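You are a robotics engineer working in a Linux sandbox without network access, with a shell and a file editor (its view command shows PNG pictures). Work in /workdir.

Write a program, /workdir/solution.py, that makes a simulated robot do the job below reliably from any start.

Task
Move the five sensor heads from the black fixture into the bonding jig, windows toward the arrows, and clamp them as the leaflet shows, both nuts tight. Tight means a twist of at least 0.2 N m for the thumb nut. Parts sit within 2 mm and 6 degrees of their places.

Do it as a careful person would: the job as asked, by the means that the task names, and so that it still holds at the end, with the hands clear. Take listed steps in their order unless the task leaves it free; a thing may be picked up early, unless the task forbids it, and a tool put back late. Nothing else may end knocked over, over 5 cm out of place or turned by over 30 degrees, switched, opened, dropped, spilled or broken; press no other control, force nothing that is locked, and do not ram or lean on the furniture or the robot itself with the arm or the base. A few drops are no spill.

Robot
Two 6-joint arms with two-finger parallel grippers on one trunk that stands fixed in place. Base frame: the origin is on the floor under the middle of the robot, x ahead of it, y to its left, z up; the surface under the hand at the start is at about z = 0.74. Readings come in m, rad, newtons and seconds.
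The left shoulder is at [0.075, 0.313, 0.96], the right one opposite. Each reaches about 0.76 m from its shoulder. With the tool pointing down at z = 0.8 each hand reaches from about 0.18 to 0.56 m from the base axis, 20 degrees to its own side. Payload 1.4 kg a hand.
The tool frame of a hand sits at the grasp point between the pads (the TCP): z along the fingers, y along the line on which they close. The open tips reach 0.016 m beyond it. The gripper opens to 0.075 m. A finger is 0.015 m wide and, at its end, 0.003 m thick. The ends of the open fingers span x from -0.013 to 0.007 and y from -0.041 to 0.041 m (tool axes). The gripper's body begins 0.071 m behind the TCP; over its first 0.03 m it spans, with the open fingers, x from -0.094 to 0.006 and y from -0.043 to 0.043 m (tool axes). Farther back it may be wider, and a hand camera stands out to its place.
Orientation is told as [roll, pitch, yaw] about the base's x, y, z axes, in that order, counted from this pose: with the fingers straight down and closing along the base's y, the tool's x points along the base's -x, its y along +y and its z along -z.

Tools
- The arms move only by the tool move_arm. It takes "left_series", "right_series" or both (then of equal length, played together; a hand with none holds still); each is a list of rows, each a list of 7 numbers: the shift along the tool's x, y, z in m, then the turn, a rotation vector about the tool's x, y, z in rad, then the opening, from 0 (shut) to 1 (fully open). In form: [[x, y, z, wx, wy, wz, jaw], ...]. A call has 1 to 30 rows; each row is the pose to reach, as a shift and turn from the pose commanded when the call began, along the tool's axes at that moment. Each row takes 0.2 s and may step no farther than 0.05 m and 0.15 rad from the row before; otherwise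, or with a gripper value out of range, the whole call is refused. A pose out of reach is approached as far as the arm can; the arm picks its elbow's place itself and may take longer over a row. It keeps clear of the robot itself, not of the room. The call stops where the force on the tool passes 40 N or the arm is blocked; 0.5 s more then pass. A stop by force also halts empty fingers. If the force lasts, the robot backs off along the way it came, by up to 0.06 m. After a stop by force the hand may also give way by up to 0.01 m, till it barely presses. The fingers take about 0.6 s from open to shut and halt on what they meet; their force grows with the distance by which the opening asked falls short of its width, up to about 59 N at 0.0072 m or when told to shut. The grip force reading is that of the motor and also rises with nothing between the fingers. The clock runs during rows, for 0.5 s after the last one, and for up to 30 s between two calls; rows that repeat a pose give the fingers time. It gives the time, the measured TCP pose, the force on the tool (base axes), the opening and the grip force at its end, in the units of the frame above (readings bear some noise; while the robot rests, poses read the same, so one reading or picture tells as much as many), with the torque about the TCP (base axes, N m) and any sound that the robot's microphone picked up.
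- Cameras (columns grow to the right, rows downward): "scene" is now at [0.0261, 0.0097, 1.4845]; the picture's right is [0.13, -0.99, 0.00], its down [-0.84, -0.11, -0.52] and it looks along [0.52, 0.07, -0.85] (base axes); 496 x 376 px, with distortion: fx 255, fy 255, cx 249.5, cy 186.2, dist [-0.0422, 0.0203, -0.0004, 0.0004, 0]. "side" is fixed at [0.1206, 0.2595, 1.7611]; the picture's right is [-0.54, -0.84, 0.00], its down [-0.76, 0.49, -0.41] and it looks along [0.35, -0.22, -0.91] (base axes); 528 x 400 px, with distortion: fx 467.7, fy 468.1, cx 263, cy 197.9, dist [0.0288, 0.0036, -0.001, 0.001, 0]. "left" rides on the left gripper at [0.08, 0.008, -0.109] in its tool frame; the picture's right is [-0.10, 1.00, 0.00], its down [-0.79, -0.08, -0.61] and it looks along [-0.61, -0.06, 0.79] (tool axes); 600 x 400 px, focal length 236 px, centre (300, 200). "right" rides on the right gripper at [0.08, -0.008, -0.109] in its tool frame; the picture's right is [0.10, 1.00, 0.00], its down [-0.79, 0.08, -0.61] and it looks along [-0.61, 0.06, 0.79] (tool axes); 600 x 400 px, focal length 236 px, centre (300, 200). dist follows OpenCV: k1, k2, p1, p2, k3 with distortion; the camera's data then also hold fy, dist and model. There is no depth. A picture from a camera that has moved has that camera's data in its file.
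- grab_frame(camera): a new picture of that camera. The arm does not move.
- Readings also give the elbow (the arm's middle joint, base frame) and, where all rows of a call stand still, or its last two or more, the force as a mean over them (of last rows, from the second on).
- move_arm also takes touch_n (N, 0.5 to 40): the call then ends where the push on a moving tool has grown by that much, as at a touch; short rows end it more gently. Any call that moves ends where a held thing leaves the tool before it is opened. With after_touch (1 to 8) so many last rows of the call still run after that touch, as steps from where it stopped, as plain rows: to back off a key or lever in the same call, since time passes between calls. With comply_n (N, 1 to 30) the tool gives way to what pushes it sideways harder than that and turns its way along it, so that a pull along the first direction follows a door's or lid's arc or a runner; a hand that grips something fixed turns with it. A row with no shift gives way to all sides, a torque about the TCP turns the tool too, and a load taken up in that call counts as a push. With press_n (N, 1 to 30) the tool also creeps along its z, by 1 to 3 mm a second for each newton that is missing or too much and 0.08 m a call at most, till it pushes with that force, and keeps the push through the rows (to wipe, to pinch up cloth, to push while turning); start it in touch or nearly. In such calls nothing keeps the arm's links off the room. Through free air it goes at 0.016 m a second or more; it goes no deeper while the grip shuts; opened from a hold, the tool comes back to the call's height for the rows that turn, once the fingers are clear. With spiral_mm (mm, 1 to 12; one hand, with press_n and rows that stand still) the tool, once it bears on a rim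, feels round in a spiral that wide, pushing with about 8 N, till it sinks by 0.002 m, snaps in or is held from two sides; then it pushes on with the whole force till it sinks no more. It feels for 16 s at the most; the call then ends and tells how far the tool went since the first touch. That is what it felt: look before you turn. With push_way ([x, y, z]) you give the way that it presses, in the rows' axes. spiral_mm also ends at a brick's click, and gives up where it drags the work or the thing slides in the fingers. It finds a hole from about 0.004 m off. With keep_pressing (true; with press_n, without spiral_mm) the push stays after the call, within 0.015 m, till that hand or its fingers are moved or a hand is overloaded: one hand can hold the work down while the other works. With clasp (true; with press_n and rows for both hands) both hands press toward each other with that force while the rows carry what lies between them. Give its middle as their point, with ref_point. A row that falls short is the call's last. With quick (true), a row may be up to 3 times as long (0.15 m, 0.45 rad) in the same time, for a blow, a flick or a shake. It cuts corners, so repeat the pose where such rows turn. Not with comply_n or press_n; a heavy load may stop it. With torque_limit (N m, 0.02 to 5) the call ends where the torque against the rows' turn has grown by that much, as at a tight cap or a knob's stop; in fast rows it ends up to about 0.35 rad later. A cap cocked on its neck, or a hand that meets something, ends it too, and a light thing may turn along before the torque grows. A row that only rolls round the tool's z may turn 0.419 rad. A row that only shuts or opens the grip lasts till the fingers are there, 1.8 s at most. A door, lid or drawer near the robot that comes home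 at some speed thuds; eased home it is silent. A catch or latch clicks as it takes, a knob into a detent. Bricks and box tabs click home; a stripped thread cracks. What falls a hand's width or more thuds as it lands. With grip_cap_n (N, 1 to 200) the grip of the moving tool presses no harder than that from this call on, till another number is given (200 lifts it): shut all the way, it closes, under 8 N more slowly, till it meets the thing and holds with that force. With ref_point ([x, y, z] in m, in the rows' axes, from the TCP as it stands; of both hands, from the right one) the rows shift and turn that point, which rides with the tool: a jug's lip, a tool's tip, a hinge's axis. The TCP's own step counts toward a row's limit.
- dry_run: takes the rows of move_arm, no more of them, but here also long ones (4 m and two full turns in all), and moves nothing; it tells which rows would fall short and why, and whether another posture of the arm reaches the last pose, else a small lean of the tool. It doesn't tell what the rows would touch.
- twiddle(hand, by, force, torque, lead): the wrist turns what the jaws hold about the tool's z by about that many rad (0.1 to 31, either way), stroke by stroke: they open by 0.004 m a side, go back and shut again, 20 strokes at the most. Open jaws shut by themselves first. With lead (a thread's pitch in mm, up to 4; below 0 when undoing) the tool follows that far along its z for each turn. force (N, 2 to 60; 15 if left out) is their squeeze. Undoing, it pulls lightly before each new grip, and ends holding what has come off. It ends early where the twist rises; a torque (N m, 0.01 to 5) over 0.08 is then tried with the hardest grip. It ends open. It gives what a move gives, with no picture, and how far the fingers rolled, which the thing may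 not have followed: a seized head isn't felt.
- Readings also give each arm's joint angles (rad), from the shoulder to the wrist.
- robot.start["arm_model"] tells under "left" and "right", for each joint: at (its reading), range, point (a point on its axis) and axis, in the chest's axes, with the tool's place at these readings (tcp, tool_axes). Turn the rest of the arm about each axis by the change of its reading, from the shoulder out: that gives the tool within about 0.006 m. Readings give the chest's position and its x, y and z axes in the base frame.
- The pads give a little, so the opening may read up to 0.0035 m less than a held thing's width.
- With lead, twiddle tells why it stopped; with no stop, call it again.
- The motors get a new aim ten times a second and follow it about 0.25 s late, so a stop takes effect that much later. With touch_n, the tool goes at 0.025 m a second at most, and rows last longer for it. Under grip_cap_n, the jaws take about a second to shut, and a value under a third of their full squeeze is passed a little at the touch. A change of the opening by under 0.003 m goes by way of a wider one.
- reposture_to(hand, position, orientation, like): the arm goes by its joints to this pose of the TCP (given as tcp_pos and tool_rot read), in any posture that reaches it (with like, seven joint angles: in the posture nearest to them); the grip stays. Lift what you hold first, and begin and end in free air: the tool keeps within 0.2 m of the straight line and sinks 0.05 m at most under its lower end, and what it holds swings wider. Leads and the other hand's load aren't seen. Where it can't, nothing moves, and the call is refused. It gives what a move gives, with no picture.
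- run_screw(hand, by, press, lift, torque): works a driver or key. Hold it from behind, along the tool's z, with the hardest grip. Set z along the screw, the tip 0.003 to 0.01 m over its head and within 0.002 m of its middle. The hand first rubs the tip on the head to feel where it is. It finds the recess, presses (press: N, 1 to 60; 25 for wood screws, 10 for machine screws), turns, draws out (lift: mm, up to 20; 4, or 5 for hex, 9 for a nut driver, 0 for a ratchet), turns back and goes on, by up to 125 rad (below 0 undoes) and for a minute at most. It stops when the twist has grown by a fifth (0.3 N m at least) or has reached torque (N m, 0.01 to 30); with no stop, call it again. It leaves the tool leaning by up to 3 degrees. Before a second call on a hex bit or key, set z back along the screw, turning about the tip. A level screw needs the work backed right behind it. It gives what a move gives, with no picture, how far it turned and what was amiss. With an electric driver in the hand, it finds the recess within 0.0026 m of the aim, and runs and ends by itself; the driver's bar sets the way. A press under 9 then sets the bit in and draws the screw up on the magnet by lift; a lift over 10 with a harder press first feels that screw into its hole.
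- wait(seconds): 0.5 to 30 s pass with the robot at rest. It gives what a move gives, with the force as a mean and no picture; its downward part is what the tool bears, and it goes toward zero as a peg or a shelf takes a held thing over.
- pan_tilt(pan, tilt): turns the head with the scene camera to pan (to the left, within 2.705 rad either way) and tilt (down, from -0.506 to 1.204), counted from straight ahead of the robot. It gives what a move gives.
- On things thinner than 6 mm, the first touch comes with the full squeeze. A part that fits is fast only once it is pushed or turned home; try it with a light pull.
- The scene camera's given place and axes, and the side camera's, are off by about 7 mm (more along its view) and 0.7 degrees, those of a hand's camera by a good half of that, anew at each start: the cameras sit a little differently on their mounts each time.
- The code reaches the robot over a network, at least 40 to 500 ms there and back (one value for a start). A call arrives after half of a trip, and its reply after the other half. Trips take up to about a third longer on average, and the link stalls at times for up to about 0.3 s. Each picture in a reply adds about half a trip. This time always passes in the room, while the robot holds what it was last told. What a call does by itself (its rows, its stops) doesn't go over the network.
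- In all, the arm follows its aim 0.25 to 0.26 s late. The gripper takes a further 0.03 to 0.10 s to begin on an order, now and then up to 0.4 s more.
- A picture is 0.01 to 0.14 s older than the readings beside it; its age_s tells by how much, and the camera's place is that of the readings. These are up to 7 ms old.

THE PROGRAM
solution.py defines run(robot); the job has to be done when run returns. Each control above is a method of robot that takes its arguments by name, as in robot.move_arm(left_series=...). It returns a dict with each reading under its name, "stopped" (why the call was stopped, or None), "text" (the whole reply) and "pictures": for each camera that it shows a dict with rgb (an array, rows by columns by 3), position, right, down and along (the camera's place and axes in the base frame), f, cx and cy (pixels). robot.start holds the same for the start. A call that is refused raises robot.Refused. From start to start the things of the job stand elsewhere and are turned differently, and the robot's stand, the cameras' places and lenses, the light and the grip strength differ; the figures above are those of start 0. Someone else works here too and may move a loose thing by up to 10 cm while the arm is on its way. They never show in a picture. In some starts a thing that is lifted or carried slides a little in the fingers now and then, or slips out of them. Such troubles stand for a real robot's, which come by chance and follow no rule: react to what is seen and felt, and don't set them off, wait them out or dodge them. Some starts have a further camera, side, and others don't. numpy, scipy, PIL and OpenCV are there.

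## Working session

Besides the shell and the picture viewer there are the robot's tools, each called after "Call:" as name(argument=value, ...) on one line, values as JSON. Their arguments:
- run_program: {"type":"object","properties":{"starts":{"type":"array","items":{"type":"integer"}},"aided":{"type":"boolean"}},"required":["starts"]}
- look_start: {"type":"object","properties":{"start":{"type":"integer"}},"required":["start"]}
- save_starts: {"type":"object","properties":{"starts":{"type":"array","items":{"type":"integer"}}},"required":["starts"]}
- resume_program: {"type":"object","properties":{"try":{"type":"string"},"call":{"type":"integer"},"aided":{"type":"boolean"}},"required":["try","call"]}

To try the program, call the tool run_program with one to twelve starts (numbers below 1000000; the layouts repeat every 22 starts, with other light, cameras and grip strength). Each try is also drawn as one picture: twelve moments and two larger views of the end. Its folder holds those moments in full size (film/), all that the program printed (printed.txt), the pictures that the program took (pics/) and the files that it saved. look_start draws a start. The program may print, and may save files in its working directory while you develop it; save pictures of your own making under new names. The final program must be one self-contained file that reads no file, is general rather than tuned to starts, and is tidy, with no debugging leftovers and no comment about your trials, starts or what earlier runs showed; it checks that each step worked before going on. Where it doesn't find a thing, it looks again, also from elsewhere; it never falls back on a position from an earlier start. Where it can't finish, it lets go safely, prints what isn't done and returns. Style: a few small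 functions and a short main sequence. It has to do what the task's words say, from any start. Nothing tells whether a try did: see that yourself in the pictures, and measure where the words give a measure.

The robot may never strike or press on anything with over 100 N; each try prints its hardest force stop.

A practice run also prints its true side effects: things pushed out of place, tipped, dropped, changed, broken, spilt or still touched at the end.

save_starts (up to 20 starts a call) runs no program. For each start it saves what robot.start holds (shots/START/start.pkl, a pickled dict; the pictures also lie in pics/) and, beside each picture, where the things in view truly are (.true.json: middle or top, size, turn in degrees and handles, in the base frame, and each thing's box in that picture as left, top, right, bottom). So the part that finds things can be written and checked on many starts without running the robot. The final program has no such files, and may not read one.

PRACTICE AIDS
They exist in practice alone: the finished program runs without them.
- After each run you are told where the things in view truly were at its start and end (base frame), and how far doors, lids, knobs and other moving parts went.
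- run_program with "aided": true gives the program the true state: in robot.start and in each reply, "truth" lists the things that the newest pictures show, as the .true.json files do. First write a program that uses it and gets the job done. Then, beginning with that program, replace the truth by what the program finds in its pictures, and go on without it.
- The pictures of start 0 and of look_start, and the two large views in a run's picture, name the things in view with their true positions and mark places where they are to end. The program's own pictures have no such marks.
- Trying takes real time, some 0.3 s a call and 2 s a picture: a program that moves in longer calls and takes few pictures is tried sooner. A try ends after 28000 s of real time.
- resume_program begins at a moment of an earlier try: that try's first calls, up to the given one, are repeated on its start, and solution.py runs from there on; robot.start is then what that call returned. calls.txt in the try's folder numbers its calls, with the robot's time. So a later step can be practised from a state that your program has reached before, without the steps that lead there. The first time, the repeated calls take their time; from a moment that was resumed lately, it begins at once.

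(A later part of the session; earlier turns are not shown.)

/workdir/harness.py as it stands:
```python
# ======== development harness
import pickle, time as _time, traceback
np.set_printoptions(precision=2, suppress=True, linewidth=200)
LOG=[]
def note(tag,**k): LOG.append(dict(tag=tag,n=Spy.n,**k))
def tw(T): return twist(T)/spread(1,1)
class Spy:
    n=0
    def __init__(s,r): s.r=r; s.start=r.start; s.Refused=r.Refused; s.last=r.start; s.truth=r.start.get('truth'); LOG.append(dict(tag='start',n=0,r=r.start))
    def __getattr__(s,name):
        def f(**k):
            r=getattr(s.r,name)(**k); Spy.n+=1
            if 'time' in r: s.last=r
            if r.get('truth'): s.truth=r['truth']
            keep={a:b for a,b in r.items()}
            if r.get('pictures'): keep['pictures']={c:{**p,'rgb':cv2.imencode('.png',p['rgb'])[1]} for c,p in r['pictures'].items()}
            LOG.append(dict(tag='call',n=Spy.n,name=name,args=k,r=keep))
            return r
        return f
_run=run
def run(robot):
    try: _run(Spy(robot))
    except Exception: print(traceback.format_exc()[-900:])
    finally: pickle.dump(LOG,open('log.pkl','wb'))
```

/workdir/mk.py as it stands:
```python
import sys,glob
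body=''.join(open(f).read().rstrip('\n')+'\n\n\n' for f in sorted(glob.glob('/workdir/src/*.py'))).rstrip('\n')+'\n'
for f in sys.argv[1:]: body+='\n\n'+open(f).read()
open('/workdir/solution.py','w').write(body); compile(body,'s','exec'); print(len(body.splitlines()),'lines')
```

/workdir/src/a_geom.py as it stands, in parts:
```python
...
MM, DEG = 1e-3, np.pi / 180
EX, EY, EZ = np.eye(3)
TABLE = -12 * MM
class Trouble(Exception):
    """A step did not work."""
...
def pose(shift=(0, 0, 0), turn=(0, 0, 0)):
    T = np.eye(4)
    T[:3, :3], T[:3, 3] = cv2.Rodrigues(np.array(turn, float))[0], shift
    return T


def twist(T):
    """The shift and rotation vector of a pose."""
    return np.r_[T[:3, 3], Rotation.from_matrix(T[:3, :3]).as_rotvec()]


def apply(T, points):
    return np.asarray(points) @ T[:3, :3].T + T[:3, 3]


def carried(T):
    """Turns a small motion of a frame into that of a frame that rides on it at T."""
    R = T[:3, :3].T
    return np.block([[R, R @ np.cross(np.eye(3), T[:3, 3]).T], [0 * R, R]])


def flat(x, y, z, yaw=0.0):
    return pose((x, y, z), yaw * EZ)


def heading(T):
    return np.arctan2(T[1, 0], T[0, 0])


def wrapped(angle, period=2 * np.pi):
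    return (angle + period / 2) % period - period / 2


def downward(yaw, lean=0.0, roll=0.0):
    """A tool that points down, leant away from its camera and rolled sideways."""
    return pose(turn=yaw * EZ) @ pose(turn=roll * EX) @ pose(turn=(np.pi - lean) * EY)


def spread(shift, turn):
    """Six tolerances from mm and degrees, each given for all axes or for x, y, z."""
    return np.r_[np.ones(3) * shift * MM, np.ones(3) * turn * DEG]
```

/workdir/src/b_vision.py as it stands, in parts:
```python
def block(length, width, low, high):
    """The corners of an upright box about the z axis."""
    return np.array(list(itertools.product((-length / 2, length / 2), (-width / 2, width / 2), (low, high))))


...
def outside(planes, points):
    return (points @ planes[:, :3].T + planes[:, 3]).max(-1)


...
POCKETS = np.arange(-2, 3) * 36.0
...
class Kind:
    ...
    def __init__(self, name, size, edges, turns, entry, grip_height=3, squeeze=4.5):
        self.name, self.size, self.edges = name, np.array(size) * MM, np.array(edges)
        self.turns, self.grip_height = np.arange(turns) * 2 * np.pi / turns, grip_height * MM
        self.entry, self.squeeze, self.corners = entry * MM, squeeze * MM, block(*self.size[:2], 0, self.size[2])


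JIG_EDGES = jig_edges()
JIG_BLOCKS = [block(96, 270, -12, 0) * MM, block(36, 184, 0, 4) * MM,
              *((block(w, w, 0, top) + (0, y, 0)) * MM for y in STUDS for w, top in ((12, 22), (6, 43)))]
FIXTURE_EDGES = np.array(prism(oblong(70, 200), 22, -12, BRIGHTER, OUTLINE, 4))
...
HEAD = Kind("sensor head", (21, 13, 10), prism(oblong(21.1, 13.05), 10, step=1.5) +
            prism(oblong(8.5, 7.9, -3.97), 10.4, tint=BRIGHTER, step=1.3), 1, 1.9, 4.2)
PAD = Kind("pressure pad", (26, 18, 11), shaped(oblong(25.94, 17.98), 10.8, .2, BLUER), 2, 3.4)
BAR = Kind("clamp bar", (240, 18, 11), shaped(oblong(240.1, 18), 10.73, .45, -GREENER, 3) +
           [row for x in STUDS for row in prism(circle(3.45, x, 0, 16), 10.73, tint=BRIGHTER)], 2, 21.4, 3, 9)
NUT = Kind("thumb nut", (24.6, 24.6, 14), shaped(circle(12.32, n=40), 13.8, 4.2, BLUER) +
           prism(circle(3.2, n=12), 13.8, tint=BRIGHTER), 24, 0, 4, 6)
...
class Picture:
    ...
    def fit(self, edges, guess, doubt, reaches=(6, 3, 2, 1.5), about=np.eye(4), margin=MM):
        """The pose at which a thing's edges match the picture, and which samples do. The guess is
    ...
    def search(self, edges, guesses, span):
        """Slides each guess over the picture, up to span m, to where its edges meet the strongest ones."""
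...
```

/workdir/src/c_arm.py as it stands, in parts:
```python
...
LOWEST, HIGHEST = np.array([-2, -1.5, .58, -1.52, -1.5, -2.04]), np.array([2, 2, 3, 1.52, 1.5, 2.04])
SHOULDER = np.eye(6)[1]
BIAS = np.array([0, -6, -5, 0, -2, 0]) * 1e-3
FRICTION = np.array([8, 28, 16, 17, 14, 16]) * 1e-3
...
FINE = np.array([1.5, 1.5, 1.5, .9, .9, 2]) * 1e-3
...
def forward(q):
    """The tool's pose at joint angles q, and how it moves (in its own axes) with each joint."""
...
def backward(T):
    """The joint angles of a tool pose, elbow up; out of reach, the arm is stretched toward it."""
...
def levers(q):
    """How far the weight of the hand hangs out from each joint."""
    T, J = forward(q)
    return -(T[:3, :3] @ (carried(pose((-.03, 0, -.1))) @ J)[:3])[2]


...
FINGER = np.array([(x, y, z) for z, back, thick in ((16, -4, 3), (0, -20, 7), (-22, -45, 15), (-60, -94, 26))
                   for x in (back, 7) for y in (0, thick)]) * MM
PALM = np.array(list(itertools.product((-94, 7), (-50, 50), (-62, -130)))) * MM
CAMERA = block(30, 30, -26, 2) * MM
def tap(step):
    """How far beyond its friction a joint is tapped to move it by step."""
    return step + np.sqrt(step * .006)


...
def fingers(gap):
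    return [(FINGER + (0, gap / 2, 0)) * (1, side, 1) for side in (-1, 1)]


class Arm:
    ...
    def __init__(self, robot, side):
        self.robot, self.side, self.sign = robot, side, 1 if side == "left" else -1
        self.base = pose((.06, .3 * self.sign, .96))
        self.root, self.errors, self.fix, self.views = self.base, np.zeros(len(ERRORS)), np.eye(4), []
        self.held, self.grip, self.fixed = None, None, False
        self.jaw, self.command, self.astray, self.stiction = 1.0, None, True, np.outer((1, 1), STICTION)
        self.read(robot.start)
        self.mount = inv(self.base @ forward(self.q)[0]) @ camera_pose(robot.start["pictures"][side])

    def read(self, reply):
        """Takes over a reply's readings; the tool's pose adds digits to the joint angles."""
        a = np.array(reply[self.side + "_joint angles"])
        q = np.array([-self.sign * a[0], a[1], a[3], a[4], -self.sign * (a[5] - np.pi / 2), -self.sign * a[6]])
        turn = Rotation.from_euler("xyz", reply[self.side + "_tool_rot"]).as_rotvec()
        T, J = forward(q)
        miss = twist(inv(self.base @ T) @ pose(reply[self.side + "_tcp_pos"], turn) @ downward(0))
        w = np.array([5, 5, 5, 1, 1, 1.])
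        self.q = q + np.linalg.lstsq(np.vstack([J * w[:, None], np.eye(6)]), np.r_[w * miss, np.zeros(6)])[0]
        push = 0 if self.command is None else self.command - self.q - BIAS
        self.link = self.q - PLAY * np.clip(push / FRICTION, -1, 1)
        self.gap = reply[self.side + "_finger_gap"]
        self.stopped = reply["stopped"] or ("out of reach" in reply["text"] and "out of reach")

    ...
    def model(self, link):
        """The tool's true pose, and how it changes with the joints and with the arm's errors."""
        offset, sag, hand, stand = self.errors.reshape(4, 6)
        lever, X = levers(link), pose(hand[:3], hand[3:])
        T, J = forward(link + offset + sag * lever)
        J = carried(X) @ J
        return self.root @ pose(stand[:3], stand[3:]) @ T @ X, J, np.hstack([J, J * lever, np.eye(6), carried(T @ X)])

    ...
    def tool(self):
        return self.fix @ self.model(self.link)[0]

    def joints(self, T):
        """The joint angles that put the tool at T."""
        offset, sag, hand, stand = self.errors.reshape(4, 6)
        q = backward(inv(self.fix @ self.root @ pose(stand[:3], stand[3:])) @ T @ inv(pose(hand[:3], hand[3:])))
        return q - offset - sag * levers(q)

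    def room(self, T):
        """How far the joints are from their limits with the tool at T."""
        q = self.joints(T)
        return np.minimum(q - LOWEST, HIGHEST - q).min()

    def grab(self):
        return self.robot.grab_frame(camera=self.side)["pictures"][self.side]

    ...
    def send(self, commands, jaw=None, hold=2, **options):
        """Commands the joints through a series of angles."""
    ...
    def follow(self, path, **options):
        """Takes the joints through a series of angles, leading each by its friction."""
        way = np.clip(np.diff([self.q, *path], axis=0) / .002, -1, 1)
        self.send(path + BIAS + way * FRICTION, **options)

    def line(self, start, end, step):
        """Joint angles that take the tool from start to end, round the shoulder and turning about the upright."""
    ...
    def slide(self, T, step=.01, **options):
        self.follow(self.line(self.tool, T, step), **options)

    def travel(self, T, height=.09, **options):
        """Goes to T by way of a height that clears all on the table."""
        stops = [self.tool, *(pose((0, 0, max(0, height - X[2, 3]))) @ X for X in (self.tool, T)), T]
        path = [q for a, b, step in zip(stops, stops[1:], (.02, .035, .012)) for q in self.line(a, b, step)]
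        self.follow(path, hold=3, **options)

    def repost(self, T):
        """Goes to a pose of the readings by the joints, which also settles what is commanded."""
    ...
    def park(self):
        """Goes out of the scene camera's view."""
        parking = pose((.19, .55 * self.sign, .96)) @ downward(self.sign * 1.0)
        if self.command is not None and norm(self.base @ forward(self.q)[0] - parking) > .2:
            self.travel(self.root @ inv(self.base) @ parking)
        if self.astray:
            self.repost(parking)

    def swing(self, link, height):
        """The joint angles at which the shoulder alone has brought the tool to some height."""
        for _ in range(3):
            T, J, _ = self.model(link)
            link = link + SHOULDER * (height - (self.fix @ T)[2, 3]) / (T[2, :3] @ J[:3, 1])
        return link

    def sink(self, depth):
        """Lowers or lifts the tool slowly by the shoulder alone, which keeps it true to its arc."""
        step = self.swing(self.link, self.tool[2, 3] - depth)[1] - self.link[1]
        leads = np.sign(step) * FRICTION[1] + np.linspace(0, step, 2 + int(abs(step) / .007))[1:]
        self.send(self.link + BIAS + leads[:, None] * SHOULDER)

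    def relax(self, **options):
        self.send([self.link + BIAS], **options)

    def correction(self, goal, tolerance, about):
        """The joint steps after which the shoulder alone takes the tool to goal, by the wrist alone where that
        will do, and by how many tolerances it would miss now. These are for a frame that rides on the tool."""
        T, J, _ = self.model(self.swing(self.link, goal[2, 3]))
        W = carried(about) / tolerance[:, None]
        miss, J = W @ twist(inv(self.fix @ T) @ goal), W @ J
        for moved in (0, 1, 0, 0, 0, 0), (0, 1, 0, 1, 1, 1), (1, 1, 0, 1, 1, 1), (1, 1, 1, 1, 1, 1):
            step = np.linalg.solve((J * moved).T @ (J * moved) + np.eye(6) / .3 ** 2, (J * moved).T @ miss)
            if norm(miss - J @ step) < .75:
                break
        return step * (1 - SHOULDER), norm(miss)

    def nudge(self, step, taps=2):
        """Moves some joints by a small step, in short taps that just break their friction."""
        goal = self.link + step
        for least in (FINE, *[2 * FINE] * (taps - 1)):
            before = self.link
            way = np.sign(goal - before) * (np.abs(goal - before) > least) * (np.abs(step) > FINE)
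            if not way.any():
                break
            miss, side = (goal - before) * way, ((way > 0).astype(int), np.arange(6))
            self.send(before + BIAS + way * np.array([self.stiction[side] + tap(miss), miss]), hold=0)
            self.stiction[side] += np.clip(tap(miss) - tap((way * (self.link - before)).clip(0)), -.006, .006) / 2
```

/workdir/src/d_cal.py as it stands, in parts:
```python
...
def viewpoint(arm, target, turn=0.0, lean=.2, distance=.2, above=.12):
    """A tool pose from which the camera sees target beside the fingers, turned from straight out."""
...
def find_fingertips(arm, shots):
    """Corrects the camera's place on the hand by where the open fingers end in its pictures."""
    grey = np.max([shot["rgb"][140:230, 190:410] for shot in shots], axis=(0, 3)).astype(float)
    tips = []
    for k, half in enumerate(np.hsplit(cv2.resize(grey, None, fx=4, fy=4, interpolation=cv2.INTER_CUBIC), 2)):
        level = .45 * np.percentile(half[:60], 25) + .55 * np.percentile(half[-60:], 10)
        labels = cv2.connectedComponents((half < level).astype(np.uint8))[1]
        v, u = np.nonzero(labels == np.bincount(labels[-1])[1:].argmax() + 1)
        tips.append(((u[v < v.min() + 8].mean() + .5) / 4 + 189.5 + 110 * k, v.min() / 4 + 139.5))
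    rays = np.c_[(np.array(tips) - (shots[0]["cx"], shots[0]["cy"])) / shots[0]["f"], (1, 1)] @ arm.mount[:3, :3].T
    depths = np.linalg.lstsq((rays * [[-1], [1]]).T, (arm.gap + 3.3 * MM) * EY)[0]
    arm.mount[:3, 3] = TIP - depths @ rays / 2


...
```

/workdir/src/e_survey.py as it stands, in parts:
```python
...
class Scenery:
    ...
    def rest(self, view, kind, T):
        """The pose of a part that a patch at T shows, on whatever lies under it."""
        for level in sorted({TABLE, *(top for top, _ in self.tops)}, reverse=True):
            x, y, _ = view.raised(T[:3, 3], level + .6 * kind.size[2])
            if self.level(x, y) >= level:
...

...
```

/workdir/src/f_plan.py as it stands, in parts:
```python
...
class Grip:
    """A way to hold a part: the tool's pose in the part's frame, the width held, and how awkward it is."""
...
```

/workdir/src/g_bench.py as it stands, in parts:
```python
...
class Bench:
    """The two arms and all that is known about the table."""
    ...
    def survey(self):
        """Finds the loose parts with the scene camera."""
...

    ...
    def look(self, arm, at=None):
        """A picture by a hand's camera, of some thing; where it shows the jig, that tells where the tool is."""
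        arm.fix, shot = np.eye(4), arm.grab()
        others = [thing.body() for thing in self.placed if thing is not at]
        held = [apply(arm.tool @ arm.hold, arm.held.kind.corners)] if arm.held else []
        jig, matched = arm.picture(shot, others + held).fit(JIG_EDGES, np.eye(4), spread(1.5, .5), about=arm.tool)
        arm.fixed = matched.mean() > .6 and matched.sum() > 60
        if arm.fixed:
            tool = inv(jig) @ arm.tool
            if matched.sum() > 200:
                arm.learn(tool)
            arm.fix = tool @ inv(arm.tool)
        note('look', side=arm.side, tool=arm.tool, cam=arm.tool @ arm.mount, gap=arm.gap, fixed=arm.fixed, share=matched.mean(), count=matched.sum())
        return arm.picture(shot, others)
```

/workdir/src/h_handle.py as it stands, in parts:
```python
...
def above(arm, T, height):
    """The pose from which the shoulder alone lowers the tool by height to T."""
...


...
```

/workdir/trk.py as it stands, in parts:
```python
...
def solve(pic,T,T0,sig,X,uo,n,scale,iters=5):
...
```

```bash
cd /workdir && cat > probes_p9.py <<'E'
def run(robot):
    b=Bench(robot); rng=np.random.default_rng(0)
    def loop(a,q3,tag):
        q=np.array([-a.sign*.3,1.0 if q3<1 else .6,q3,.9,0,0]); a.follow(np.linspace(a.q,q,14)[1:],hold=3); out=[]
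        for d in(.07,-.07,.07,-.07):
            t=q+np.eye(6)[2]*d; a.send(np.linspace(a.command,t,8)[1:],hold=2); out.append((a.command-a.q)[2]*1000)
        print(a.side[0],tag,q3,np.round(out),'centre %.1f'%np.mean(out))
    for a in b.arms:
        for q3 in(.72,.85,1.3): loop(a,q3,'first')
        for k in range(12): a.follow(np.linspace(a.q,np.array([-a.sign*.3,.6,1.2,.9,0,0])+rng.uniform(-1,1,6)*(.4,.15,.3,.3,.5,1),10)[1:])
        for q3 in(.72,.85): loop(a,q3,'later')
        a.repost(a.base@forward(a.q)[0])
        for q3 in(.72,.85): loop(a,q3,'reposted')
        out=[]
        for lean in(10,20,30,40):
            g=Grip(PAD,0,lean*DEG); x,y=a.root[:2,3]
            T=flat(-.036,a.sign*.105,-3*MM,np.arctan2(-y+a.sign*.1,-x))@g.tool
            if a.room(T)<.07: continue
            a.travel(above(a,T,.012),jaw=.008); b.look(a); a.sink(a.tool[2,3]-T[2,3]+.007); b.look(a)
            out.append((lean,*(apply(a.tool,np.array([7,0,16])*MM)*1000).round(1),a.fixed)); a.sink(-.015)
        print(a.side[0],'touch',[tuple(map(float,o)) for o in out]); a.park()
E
python3 mk.py probes_p9.py harness.py
```

```text
1089 lines
```

Call:
run_program(starts=[0,5,7])

```text
start 0: the program ran to its end; ended at 470 s after 176 calls; force stops 0; side effects: none; picture: runs/016_start0/film.png
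truly, at the start (base frame, m): sensor head middle [0.52, 0.363, 0.779], turned -90.0 degrees; pressure pad middle [0.369, -0.23, 0.745], turned -71.0 degrees; sensor head middle [0.52, 0.324, 0.779], turned -90.0 degrees; pressure pad middle [0.394, -0.082, 0.745], turned 91.0 degrees; sensor head middle [0.52, 0.285, 0.779], turned -90.0 degrees; pressure pad middle [0.405, 0.021, 0.745], turned -106.0 degrees; sensor head middle [0.52, 0.246, 0.779], turned -90.0 degrees; pressure pad middle [0.658, -0.19, 0.745], turned 4.0 degrees; sensor head middle [0.52, 0.207, 0.779], turned -90.0 degrees; pressure pad middle [0.402, -0.14, 0.745], turned -145.0 degrees; clamp bar middle [0.625, 0.264, 0.745], turned 75.0 degrees; thumb nut middle [0.638, 0.033, 0.747], turned 29.0 degrees; thumb nut middle [0.406, -0.027, 0.747], turned -137.0 degrees; kitting tray middle [0.505, -0.305, 0.744], turned -90.0 degrees
truly, at the end (base frame, m): sensor head middle [0.52, 0.363, 0.779], turned -90.0 degrees; pressure pad middle [0.369, -0.23, 0.745], turned -71.0 degrees; sensor head middle [0.52, 0.324, 0.779], turned -90.0 degrees; pressure pad middle [0.394, -0.082, 0.745], turned 91.0 degrees; sensor head middle [0.52, 0.285, 0.779], turned -90.0 degrees; pressure pad middle [0.405, 0.021, 0.745], turned -106.0 degrees; sensor head middle [0.52, 0.246, 0.779], turned -90.0 degrees; pressure pad middle [0.658, -0.19, 0.745], turned 4.0 degrees; sensor head middle [0.52, 0.207, 0.779], turned -90.0 degrees; pressure pad middle [0.402, -0.14, 0.745], turned -145.0 degrees; clamp bar middle [0.625, 0.264, 0.745], turned 75.0 degrees; thumb nut middle [0.638, 0.033, 0.747], turned 29.0 degrees; thumb nut middle [0.406, -0.027, 0.747], turned -137.0 degrees; kitting tray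 middle [0.505, -0.305, 0.744], turned -90.0 degrees
l first 0.72 [ 20. -32.  36. -39.] centre -3.7
l first 0.85 [ 11. -25.   9. -21.] centre -6.5
l first 1.3 [ 19. -20.   3. -44.] centre -10.6
l later 0.72 [  1. -24.  15.   6.] centre -0.6
l later 0.85 [11.  1. 23. -9.] centre 6.2
l reposted 0.72 [ 26.   1.  -4. -10.] centre 3.5
l reposted 0.85 [ 12. -23.  -2. -18.] centre -7.8
l touch [(10.0, -38.2, 104.7, 0.7, 1.0), (20.0, -38.4, 107.5, 0.8, 1.0), (30.0, -37.4, 105.4, -0.6, 0.0), (40.0, -38.2, 107.3, -0.8, 0.0)]
r first 0.72 [12.  6. -9. 35.] centre 11.2
r first 0.85 [ 7. -3. 27. -5.] centre 6.5
r first 1.3 [ 10. -14.  10.  -8.] centre -0.3
r later 0.72 [17.  1.  6. -3.] centre 5.2
r later 0.85 [ -3. -26.  -9. -21.] centre -14.7
r reposted 0.72 [ -4. -18.  26.  15.] centre 4.9
r reposted 0.85 [ 12.   7.   7. -26.] centre -0.0
r touch [(10.0, -38.7, -105.8, 0.6, 1.0), (20.0, -38.8, -105.4, 0.8, 1.0), (30.0, -38.8, -106.1, -0.4, 0.0), (40.0, -38.2, -105.5, -0.6, 0.0)]

start 5: the program ran to its end; ended at 431 s after 176 calls; force stops 0; side effects: none; picture: runs/016_start5/film.png
truly, at the start (base frame, m): sensor head middle [0.52, 0.413, 0.779], turned -90.0 degrees; pressure pad middle [0.59, -0.431, 0.745], turned 108.0 degrees; sensor head middle [0.52, 0.374, 0.779], turned -90.0 degrees; pressure pad middle [0.404, 0.148, 0.745], turned 165.0 degrees; sensor head middle [0.52, 0.335, 0.779], turned -90.0 degrees; pressure pad middle [0.276, -0.274, 0.745], turned -132.0 degrees; sensor head middle [0.52, 0.296, 0.779], turned -90.0 degrees; pressure pad middle [0.385, -0.034, 0.745], turned -1.0 degrees; sensor head middle [0.52, 0.257, 0.779], turned -90.0 degrees; pressure pad middle [0.357, -0.348, 0.745], turned 132.0 degrees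; clamp bar middle [0.623, 0.184, 0.745], turned -64.0 degrees; thumb nut middle [0.636, -0.109, 0.747], turned 93.0 degrees; thumb nut middle [0.564, -0.213, 0.751], turned -51.0 degrees; kitting tray middle [0.505, -0.255, 0.744], turned -90.0 degrees
truly, at the end (base frame, m): sensor head middle [0.52, 0.413, 0.779], turned -90.0 degrees; pressure pad middle [0.59, -0.431, 0.745], turned 108.0 degrees; sensor head middle [0.52, 0.374, 0.779], turned -90.0 degrees; pressure pad middle [0.404, 0.148, 0.745], turned 165.0 degrees; sensor head middle [0.52, 0.335, 0.779], turned -90.0 degrees; pressure pad middle [0.276, -0.274, 0.745], turned -132.0 degrees; sensor head middle [0.52, 0.296, 0.779], turned -90.0 degrees; pressure pad middle [0.385, -0.034, 0.745], turned -1.0 degrees; sensor head middle [0.52, 0.257, 0.779], turned -90.0 degrees; pressure pad middle [0.357, -0.348, 0.745], turned 132.0 degrees; clamp bar middle [0.623, 0.184, 0.745], turned -64.0 degrees; thumb nut middle [0.636, -0.109, 0.747], turned 93.0 degrees; thumb nut middle [0.564, -0.213, 0.751], turned -51.0 degrees
l first 0.72 [ -1. -17.  23.  -4.] centre 0.2
l first 0.85 [-10. -15.  14.  -5.] centre -4.3
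l first 1.3 [ 16. -21.   9. -22.] centre -4.4
l later 0.72 [  3. -29.  13.   4.] centre -2.3
l later 0.85 [  4. -14.  -9. -21.] centre -10.0
l reposted 0.72 [ 24. -14.  -4.  -3.] centre 0.6
l reposted 0.85 [  4. -11.  -9.  -9.] centre -6.4
l touch [(10.0, -41.3, 111.5, 1.5, 1.0), (20.0, -36.8, 107.8, 1.4, 1.0), (30.0, -36.2, 106.3, -0.0, 0.0), (40.0, -36.5, 106.5, -0.2, 0.0)]
r first 0.72 [  8.  -4.  13. -18.] centre -0.3
r first 0.85 [  5. -21.  16.  -9.] centre -2.2
r first 1.3 [ 15. -18.  10. -13.] centre -1.3
r later 0.72 [ 3. -3. 10.  4.] centre 3.5
r later 0.85 [  5.  -7.   7. -18.] centre -3.1
r reposted 0.72 [  3.   0. -11.   5.] centre -0.6
r reposted 0.85 [ 12.  -9.  17. -14.] centre 1.6
r touch [(10.0, -40.0, -103.7, 1.2, 1.0), (20.0, -39.3, -104.6, 1.1, 1.0), (30.0, -38.9, -104.4, -0.4, 0.0), (40.0, -38.2, -104.1, -0.3, 0.0)]

start 7: the program ran to its end; ended at 468 s after 176 calls; force stops 0; side effects: none; picture: runs/016_start7/film.png
truly, at the start (base frame, m): sensor head middle [0.52, 0.313, 0.779], turned -90.0 degrees; pressure pad middle [0.434, -0.109, 0.745], turned 44.0 degrees; sensor head middle [0.52, 0.274, 0.779], turned -90.0 degrees; pressure pad middle [0.617, -0.183, 0.745], turned -133.0 degrees; sensor head middle [0.52, 0.235, 0.779], turned -90.0 degrees; pressure pad middle [0.382, -0.075, 0.745], turned 116.0 degrees; sensor head middle [0.52, 0.196, 0.779], turned -90.0 degrees; pressure pad middle [0.289, -0.415, 0.745], turned 41.0 degrees; sensor head middle [0.52, 0.157, 0.779], turned -90.0 degrees; pressure pad middle [0.599, -0.258, 0.745], turned 25.0 degrees; clamp bar middle [0.336, -0.134, 0.745], turned -89.0 degrees; thumb nut middle [0.645, -0.127, 0.747], turned -20.0 degrees; thumb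 nut middle [0.459, -0.303, 0.751], turned -61.0 degrees; kitting tray middle [0.505, -0.355, 0.744], turned -90.0 degrees
truly, at the end (base frame, m): sensor head middle [0.52, 0.313, 0.779], turned -90.0 degrees; pressure pad middle [0.434, -0.109, 0.745], turned 44.0 degrees; sensor head middle [0.52, 0.274, 0.779], turned -90.0 degrees; pressure pad middle [0.617, -0.183, 0.745], turned -133.0 degrees; sensor head middle [0.52, 0.235, 0.779], turned -90.0 degrees; pressure pad middle [0.382, -0.075, 0.745], turned 116.0 degrees; sensor head middle [0.52, 0.196, 0.779], turned -90.0 degrees; pressure pad middle [0.289, -0.415, 0.745], turned 41.0 degrees; sensor head middle [0.52, 0.157, 0.779], turned -90.0 degrees; pressure pad middle [0.599, -0.258, 0.745], turned 25.0 degrees; clamp bar middle [0.336, -0.134, 0.745], turned -89.0 degrees; thumb nut middle [0.645, -0.127, 0.747], turned -20.0 degrees; thumb nut middle [0.459, -0.303, 0.751], turned -61.0 degrees; kitting tray middle [0.505, -0.355, 0.744], turned -90.0 degrees
l first 0.72 [  8. -17.   8. -29.] centre -7.6
l first 0.85 [  7. -40.   7. -18.] centre -10.9
l first 1.3 [  3. -25.   9.  -9.] centre -5.6
l later 0.72 [  3. -20.  -2. -10.] centre -7.1
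l later 0.85 [ 11.  -5.   5. -12.] centre -0.5
l reposted 0.72 [  6. -22.  10. -17.] centre -5.6
l reposted 0.85 [ 14. -25.   9. -11.] centre -3.1
l touch [(10.0, -38.3, 104.2, 0.6, 1.0), (20.0, -37.5, 103.7, 0.6, 1.0), (30.0, -36.3, 105.7, -0.4, 0.0), (40.0, -34.9, 105.3, -0.7, 1.0)]
r first 0.72 [ 13. -11.  -2.   7.] centre 2.0
r first 0.85 [ -4. -35.  21. -23.] centre -10.6
r first 1.3 [  9. -21.   8. -23.] centre -6.6
r later 0.72 [ -4.   0.   1. -18.] centre -5.2
r later 0.85 [  5. -26.   2.  -7.] centre -6.3
r reposted 0.72 [  8.  -1.   8. -38.] centre -5.6
r reposted 0.85 [  9. -21.  17. -14.] centre -2.1
r touch [(10.0, -40.5, -111.6, 0.7, 1.0), (20.0, -38.2, -108.1, 0.6, 1.0), (30.0, -38.1, -105.6, 0.4, 1.0), (40.0, -37.9, -106.0, -0.1, 0.0)]
```

```bash
cd /workdir && python3 - <<'E'
s=open('src/c_arm.py').read()
s=s.replace('''        self.stopped = reply["stopped"] or''','''        self.stopped = reply["stopped"] or''')
a=s.index("    def joints(self, T):"); b=s.index("    def grab(self):")
s=s[:a]+'''    def joints(self, T):
        """The joint angles that put the tool at T."""
        offset, sag, hand, stand = self.errors.reshape(4, 6)
        q = backward(inv(self.fix @ self.root @ pose(stand[:3], stand[3:])) @ T @ inv(pose(hand[:3], hand[3:])))
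        return q - offset - sag * levers(q)

    def room(self, T):
        """How far the joints are from their limits with the tool at T."""
        offset, _, hand, stand = self.errors.reshape(4, 6)
        q = backward(inv(self.root @ pose(stand[:3], stand[3:])) @ T @ pose(-hand[:3], -hand[3:])) - offset * (1, 1, 0, 1, 1, 1)
        return np.minimum(q - LOWEST, HIGHEST - q).min()

'''+s[b:]
s=s.replace('''        self.send(path + BIAS + way * FRICTION, **options)
''','''        self.send(path + BIAS + way * FRICTION, **options)
        self.rest = self.link + BIAS
''')
a=s.index("    def sink(self, depth):")
s=s[:a]+'''    def sink(self, depth):
        """Lowers or lifts the tool slowly by the shoulder alone, which keeps it true to its arc."""
        step = self.swing(self.link, self.tool[2, 3] - depth)[1] - self.link[1]
        leads = np.sign(step) * self.drag[int(step > 0)] + np.linspace(0, step, 2 + int(abs(step) / .007))[1:]
        self.send(self.rest + leads[:, None] * SHOULDER)
        self.rest[1] = self.link[1] + BIAS[1]

    def relax(self, **options):
        self.rest = self.link + BIAS
        self.send([self.rest], **options)

    def correction(self, goal, tolerance, about):
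        """The joint steps after which the shoulder alone takes the tool to goal, by the wrist alone where that
        will do, and by how many tolerances it would miss now. These are for a frame that rides on the tool."""
        T, J, _ = self.model(self.swing(self.link, goal[2, 3]))
        W = carried(about) / tolerance[:, None]
        miss, J = W @ twist(inv(self.fix @ T) @ goal), W @ J
        for moved in (0, 1, 0, 1, 1, 1), (1, 1, 0, 1, 1, 1):
            step = np.linalg.solve((J * moved).T @ (J * moved) + np.eye(6) / .3 ** 2, (J * moved).T @ miss)
            if norm(miss - J @ step) < .75:
                break
        return step * (1 - SHOULDER), norm(miss)

    def nudge(self, step, taps=2):
        """Moves some joints by a small step, in short taps that just break their friction."""
        goal = self.link + step
        for least in (FINE, *[2 * FINE] * (taps - 1)):
            before = self.link
            way = np.sign(goal - before) * (np.abs(goal - before) > least) * (np.abs(step) > FINE)
            if not way.any():
                break
            miss, side = (goal - before) * way, ((way > 0).astype(int), np.arange(6))
            start = np.where(way, before + BIAS, self.rest)
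            self.send(start + way * np.array([self.stiction[side] + tap(miss), miss]), hold=0)
            self.rest = np.where(way, self.link + BIAS, self.rest)
            self.stiction[side] += np.clip(tap(miss) - tap((way * (self.link - before)).clip(0)), -.006, .006) / 2
'''
s=s.replace("self.held, self.grip, self.fixed = None, None, False","self.held, self.grip, self.fixed, self.rest, self.drag = None, None, False, None, [.034, .031]")
open('src/c_arm.py','w').write(s)
s=open('src/d_cal.py').read()
s=s.replace("arm.gap + 3.3 * MM","arm.gap + 4 * MM")
open('src/d_cal.py','w').write(s)
s=open('src/b_vision.py').read()
s=s.replace("1, 1.9, 4.2)","1, 1.9, 4.5)")
open('src/b_vision.py','w').write(s)
E
cat > src/f_plan.py <<'E'
# ---------------------------------------------------------------- choosing grips

PINCH = np.array([3, 0, 13]) * MM


def dots(corners, step):
    """Points along all lines between some corners."""
    return np.vstack([np.linspace(a, b, 2 + int(norm(b - a) / step)) for a, b in itertools.combinations(corners, 2)])


FINGER_DOTS = np.vstack([dots(FINGER[k:k + 8], step * MM) for k, step in ((0, 4), (4, 7), (8, 14))])
PALM_DOTS, CAMERA_DOTS = dots(PALM, .03), dots(CAMERA, .015)


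class Grip:
    """A way to hold a part: the tool's pose in the part's frame as it shuts, and once the part has settled
    between the fingers; the width held, and how awkward that is."""

    def __init__(self, kind, yaw, lean, roll, along):
        across = abs(np.sin(yaw)) > .5
        self.kind, self.yaw, self.lean, self.roll, self.along = kind, yaw, lean, roll, along
        self.width = kind.size[0 if across else 1]
        self.cost = (lean / DEG - 18) ** 2 / 200 + (roll / DEG) ** 2 / 60 + across + abs(along) / .04
        self.take, self.keep = downward(yaw, lean, roll), downward(yaw, lean)
        for T in self.take, self.keep:
            T[:3, 3] = along * EX - apply(T, PINCH)
            T[2, 3] += kind.grip_height - apply(T, np.vstack(fingers(self.width)))[:, 2].min()

    def opening(self, arm, T):
        """An opening with which the fingers pass the part as the shoulder's arc brings them down to T."""
        ray = T[:3, 3] - arm.root[:3, 3]
        slant = abs(ray[2] * (ray[:2] @ T[:2, 1]) / (ray[:2] @ ray[:2]))
        return self.width + 9 * MM + 2 * slant * (self.kind.size[2] - self.kind.grip_height)


def grips(kind):
    yaws = {HEAD: (0, 90, 180, 270), PAD: (0, 90)}.get(kind, (0,))
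    rolls, alongs = (range(-24, 25, 8), np.arange(-4, 5) * .018) if kind is BAR else ((-8, 0, 8), (0,))
    return sorted((Grip(kind, yaw * DEG, lean * DEG, roll * DEG, along) for yaw in yaws for lean in range(5, 56, 5)
                   for roll in rolls for along in alongs), key=lambda grip: grip.cost)


GRIPS = {kind: grips(kind) for kind in (HEAD, PAD, BAR, NUT)}


def clearance(arm, T, opening, solids):
    """How near the hand at T comes to the table or to some bodies."""
    points = [(FINGER_DOTS + (0, opening / 2, 0)) * (1, side, 1) for side in (-1, 1)]
    points = apply(T, np.vstack([*points, PALM_DOTS, apply(arm.mount, CAMERA_DOTS)]))
    return min(points[:, 2].min() - TABLE, *(outside(planes, points).min() for planes in solids))


def easiest(arm, grip, poses, tool, solids, limit):
    """Of some poses of a part, that in which a hand holds it most easily, with the cost; costs over limit do not count."""
    best, radial = (limit, None), []
    for T in poses:
        room, (x, y) = arm.room(T @ tool), T[:2, 3] - arm.root[:2, 3]
        turned = wrapped(heading(T) + grip.yaw - np.arctan2(y, x))
        radial += [(3 * max(0, 1 - room / .3) ** 2 + turned ** 2 / 8, T)] * int(room > .07)
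    for cost, T in sorted(radial, key=lambda item: item[0]):
        if cost < best[0]:
            clear = clearance(arm, T @ tool, grip.opening(arm, T @ tool), solids)
            cost += 2 * max(0, 1 - clear / (2 * MM)) if clear > .5 * MM else np.inf
            best = min(best, (cost, T), key=lambda item: item[0])
    return best


class Move:
    """The cheapest way to take a part from where it lies to one of some poses in one go."""

    def __init__(self, arms, kind, source, targets, solids, steepest=np.inf, limit=20.0):
        self.cost, self.arm = limit, None
        sources, targets = kind.alike(source), [T for target in targets for T in kind.alike(target)]
        for grip, arm in itertools.product(GRIPS[kind], arms):
            if grip.cost < self.cost and grip.lean <= steepest:
                take, source = easiest(arm, grip, sources, grip.take, solids, self.cost - grip.cost)
                if source is not None:
                    keep, target = easiest(arm, grip, targets, grip.keep, solids, self.cost - grip.cost - take)
                    if target is not None:
                        self.cost, self.arm, self.grip = grip.cost + take + keep, arm, grip
                        self.source, self.target = source, target


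def free_spots(bench, thing):
    """Poses on the table before the jig in which a part lies well clear of all else, the handiest first."""
    solids, outline = bench.solids(thing), dots(thing.kind.corners, .01)
    yaws = {HEAD: range(0, 360, 45), PAD: range(0, 180, 45), BAR: (70, 90, 110), NUT: (0,)}[thing.kind]
    middle = np.mean([arm.root[:2, 3] for arm in bench.arms], 0) + (.32, 0)
    places = sorted(itertools.product(np.arange(-.1, -.23, -.03), np.arange(-.24, .25, .04)), key=lambda xy: norm(xy - middle))
    for x, y in places:
        poses = [flat(x, y, TABLE, yaw * DEG) for yaw in yaws]
        yield from (T for T in poses if min(outside(planes, apply(T, outline)).min() for planes in solids) > .022)


def plan(bench, thing, seat):
    """A part's next move: to its seat, or to a free spot from which that is much easier."""
    kind, solids = thing.kind, bench.solids(thing)
    best = Move(bench.arms, kind, thing.pose, [seat], solids, 35 * DEG)
    total = best.cost - 1.5
    for spot in itertools.islice(free_spots(bench, thing), 16):
        if total < 1.5:
            break
        then = Move(bench.arms, kind, spot, [seat], solids, 35 * DEG, total)
        first = Move(bench.arms, kind, thing.pose, [spot], solids, limit=2 * (total - then.cost))
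        if then.arm and first.arm:
            best, total = first, then.cost + first.cost / 2
    if not best.arm:
        raise Trouble(f"no hand can take the {kind.name} where it lies")
    return best
E
cat > src/h_handle.py <<'E'
# ---------------------------------------------------------------- picking and placing

def locate(picture, thing, span, turns=(0,)):
    """Finds a part in a hand's picture, near where it lay; tells the share of its edges that fit."""
    doubt = spread(np.array([5, 5, .02]), np.array([.05, .05, 10]))
    guesses = picture.search(thing.kind.edges, [thing.pose @ pose(turn=turn * EZ) for turn in turns], span)
    fits = [picture.fit(thing.kind.edges, T, doubt, (3, 2, 1.5, 1.5)) for T in guesses[:4]]
    T, matched = max(fits, key=lambda fit: fit[1].mean(), default=(None, np.zeros(1)))
    note('locate', kind=thing.kind.name, T=T, before=thing.pose, share=matched.mean(), cam=picture.camera)
    if matched.mean() > .5:
        thing.pose, thing.rough = T, False
    return matched.mean()


def inspect(bench, thing):
    """Takes a close look at a part and its neighbours."""
    arm = min(bench.arms, key=lambda arm: norm(arm.root[:2, 3] - thing.pose[:2, 3]))
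    place = thing.pose[:3, 3].copy()
    arm.travel(viewpoint(arm, place, 0, .1, .19, .2), jaw=.075)
    picture = bench.look(arm, thing)
    near = [other for other in bench.loose if other is thing or norm(other.pose[:3, 3] - place) < .045]
    for other in near:
        turns = np.arange(-2, 3) * 2 if other.kind is BAR else np.arange(0, 360 / len(other.kind.turns), 15)
        locate(picture, other, .016, turns * DEG)
    if thing.rough:
        raise Trouble(f"the {thing.kind.name} is not where it was")
    shift = pose((place - thing.pose[:3, 3]) * (not arm.fixed))
    for other in near:
        other.pose = other.pose if other.rough else shift @ other.pose


def line_up(arm, aim, tolerance, rounds=8):
    """Nudges a hand until its shoulder alone can lower it to the pose that aim tells after each look."""
    for k in range(rounds):
        goal, about = aim()
        step, off = arm.correction(goal, tolerance, about)
        note('line', off=off, step=step, height=arm.tool[2, 3] - goal[2, 3])
        if off < 1 + .15 * k:
            return goal
        arm.nudge(step)
    raise Trouble(f"the {arm.side} hand does not come to its aim")


def above(arm, T, height):
    """The pose from which the shoulder alone lowers the tool by height to T."""
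    return arm.fix @ arm.model(arm.swing(arm.joints(T), T[2, 3] + height))[0]


def pick(bench, thing, move):
    """Takes a part up and learns how it sits in the hand."""
    def aim():
        if locate(bench.look(arm, thing), thing, .012) < .5:
            raise Trouble(f"the {kind.name} is not where it was")
        if kind is NUT:
            thing.pose = flat(*thing.pose[:3, 3], heading(arm.tool @ inv(grip.take)))
        return thing.pose @ grip.take, pose(PINCH)

    arm, grip, kind, thing.pose = move.arm, move.grip, thing.kind, move.source
    bench.park(but=arm)
    rise = kind.size[2] - kind.grip_height + 8 * MM
    arm.travel(above(arm, thing.pose @ grip.take, rise), jaw=grip.opening(arm, thing.pose @ grip.take))
    for _ in range(4):
        goal = line_up(arm, aim, spread(np.array([1.2, 1, 1.2]), np.array([3, 4, 2.5])))
        arm.sink(arm.tool[2, 3] - goal[2, 3])
        high = -aim()[0][2, 3] + arm.tool[2, 3]
        note('depth', high=high, miss=tw(inv(arm.tool) @ thing.pose @ grip.take))
        arm.drag[1] += np.clip(high, -2 * MM, 2 * MM)
        if (-1.5 if kind is HEAD else -4) * MM < high < 1.7 * MM:
            break
        arm.sink(-rise + high)
    else:
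        raise Trouble(f"the fingers do not come down beside the {kind.name}")
    arm.relax(jaw=grip.width - kind.squeeze, hold=4)
    note('shut', gap=arm.gap, force=arm.robot.last[arm.side + '_finger_force'])
    if not -2.5 * MM < arm.gap - grip.width < 1 * MM:
        raise Trouble(f"the fingers did not shut on the {kind.name}")
    slip = twist(inv(thing.pose @ grip.take) @ arm.tool)
    thing.pose = pose(slip[1] * arm.tool[:3, 1] * (1, 1, 0)) @ thing.pose
    if locate(bench.look(arm, thing), thing, .003) < .5:
        raise Trouble(f"the {kind.name} is not to be seen between the fingers")
    miss = twist(inv(arm.tool @ pose(PINCH)) @ thing.pose @ grip.take @ pose(PINCH))
    arm.held, arm.grip = thing, grip
    arm.hold = pose(PINCH) @ pose(miss[:3], miss[4] * EY) @ pose(-PINCH) @ inv(grip.keep)
    note('held', miss=miss / spread(1, 1), fixed=arm.fixed)
    arm.sink(-.014)


def in_hand(arm, picture):
    """Where the held part is. A picture hardly tells its distance, so that is kept."""
    kind, T = arm.held.kind, arm.tool @ arm.hold
    middle = apply(T, kind.size * EZ / 2)
    ray = (middle - picture.camera[:3, 3]) / norm(middle - picture.camera[:3, 3])
    side = np.cross(arm.tool[:3, 1], ray) / norm(np.cross(arm.tool[:3, 1], ray))
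    about = inv(T) @ pose(middle, Rotation.from_matrix(np.c_[side, np.cross(ray, side), ray]).as_rotvec())
    seen, matched = picture.fit(kind.edges, T, spread(np.array([2, 1, .02]), np.array([.5, .7, .5])), (4, 2, 1.5, 1.5), about)
    note('inhand', kind=kind.name, T=seen, before=T, share=matched.mean(), cam=picture.camera, moved=tw(inv(T) @ seen))
    if matched.mean() < .5:
        raise Trouble(f"the {kind.name} is not to be seen between the fingers")
    return seen, ray


def release(arm):
    arm.relax(jaw=arm.grip.opening(arm, arm.tool), hold=4)
    arm.held = None
    arm.sink(-.016)


def lower(bench, arm, T, tolerance, beyond):
    """Lines the held part up with T and lowers it to there, and lightly on; tells where it has come to rest."""
    def aim():
        seen = in_hand(arm, bench.look(arm))[0]
        return T @ inv(seen) @ arm.tool, inv(arm.tool) @ seen

    goal = line_up(arm, aim, tolerance)
    arm.sink(arm.tool[2, 3] - goal[2, 3] + beyond + 5 * MM)
    return in_hand(arm, bench.look(arm))


def put_down(bench, arm, T):
    """Sets the held part down on the table."""
    arm.travel(above(arm, T @ inv(arm.hold), .014))
    lower(bench, arm, T, spread(8, 6), 0)
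    release(arm)


def insert(bench, arm, seat):
    """Sets the held part on the rim of its seat, which tells how it sits in the hand, and then into the seat."""
    kind = arm.held.kind
    entry = pose(kind.entry * EZ) @ seat
    beside = pose(4 * MM * EY) @ entry
    arm.travel(above(arm, beside @ inv(arm.hold), .012))
    T, ray = lower(bench, arm, beside, spread(np.array([2, 1, 1]), 3), 0)
    high = apply(T, kind.corners)[:, 2].min() - entry[2, 3]
    note('gauge', high=high, miss=tw(inv(beside) @ T))
    arm.hold = inv(arm.tool) @ pose(-ray * high / ray[2]) @ T
    for _ in range(4):
        arm.sink(-.010)
        T = lower(bench, arm, entry, spread(np.array([.35, .35, 1]), np.array([3, 3, 1])), kind.entry)[0]
        high = apply(T, kind.corners)[:, 2].min() - seat[2, 3]
        note('contact', high=high, miss=tw(inv(seat) @ T))
        if high < kind.entry * .4 and norm(T[:2, 3] - seat[:2, 3]) < 2 * MM:
            arm.held.pose = T
            return release(arm)
    raise Trouble(f"the {kind.name} does not go into its seat")
E
cat > src/i_main.py <<'E'
# ---------------------------------------------------------------- the job

def load(bench, kind, seat):
    for _ in range(5):
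        try:
            bench.survey()
            things = [thing for thing in bench.loose if thing.kind is kind]
            thing = min(things, key=lambda thing: norm(thing.pose[:2, 3] - seat[:2, 3] - (-.1, 0)))
            inspect(bench, thing)
            t0 = _time.process_time()
            move = plan(bench, thing, seat)
            final = move.target[2, 3] > 0
            note('plan', what=kind.name, at=thing.pose, arm=move.arm.side, grip='y%.0f l%.0f r%.0f a%.0f' % (move.grip.yaw / DEG, move.grip.lean / DEG, move.grip.roll / DEG, move.grip.along * 1000), to=move.target, cost=move.cost, t=_time.process_time() - t0)
            pick(bench, thing, move)
            if not final:
                put_down(bench, move.arm, move.target)
                continue
            insert(bench, move.arm, move.target)
            bench.placed.append(thing)
            return
        except Trouble as trouble:
            print('TROUBLE', Spy.n, trouble)
            for arm in bench.arms:
                if arm.jaw < 1 and arm.tool[2, 3] < .1:
                    arm.held = None
                    arm.relax(jaw=arm.gap + .01, hold=4)
                    arm.slide(pose((0, 0, .04)) @ arm.tool)
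    raise Trouble("gave up")


def run(robot):
    bench = Bench(robot)
    for y in POCKETS:
        load(bench, HEAD, flat(0, y * MM, 4 * MM))
    for y in POCKETS:
        load(bench, PAD, flat(0, y * MM, 10.6 * MM))
    bench.park()
E
python3 - <<'E'
s=open('/workdir/src/b_vision.py').read()
s=s.replace("""block(*self.size[:2], 0, self.size[2])

""","""block(*self.size[:2], 0, self.size[2])

    def alike(self, T):
        return [T @ pose(turn=turn * EZ) for turn in self.turns]

""",1)
open('/workdir/src/b_vision.py','w').write(s)
s=open('/workdir/src/g_bench.py').read()
s=s.replace("others = [thing.body() for thing in self.placed if thing is not at]","others = [thing.body() for thing in self.placed if thing is not at]\n        fixture = self.scenery.blocks[len(JIG_BLOCKS):][:1]")
s=s.replace("arm.picture(shot, others + held)","arm.picture(shot, others + held + fixture)")
open('/workdir/src/g_bench.py','w').write(s)
s=open('/workdir/harness.py').read()
open('/workdir/harness.py','w').write(s)
E
python3 mk.py harness.py; sed -n '/^class Kind/,/^JIG_EDGES/p' src/b_vision.py
```

```text
1101 lines
class Kind:
    """A sort of thing: its size in mm, its edges, the turns that leave it alike, how high it is gripped."""

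    def __init__(self, name, size, edges, turns, entry, grip_height=3, squeeze=4.5):
        self.name, self.size, self.edges = name, np.array(size) * MM, np.array(edges)
        self.turns, self.grip_height = np.arange(turns) * 2 * np.pi / turns, grip_height * MM
        self.entry, self.squeeze, self.corners = entry * MM, squeeze * MM, block(*self.size[:2], 0, self.size[2])

    def alike(self, T):
        return [T @ pose(turn=turn * EZ) for turn in self.turns]


JIG_EDGES = jig_edges()
```

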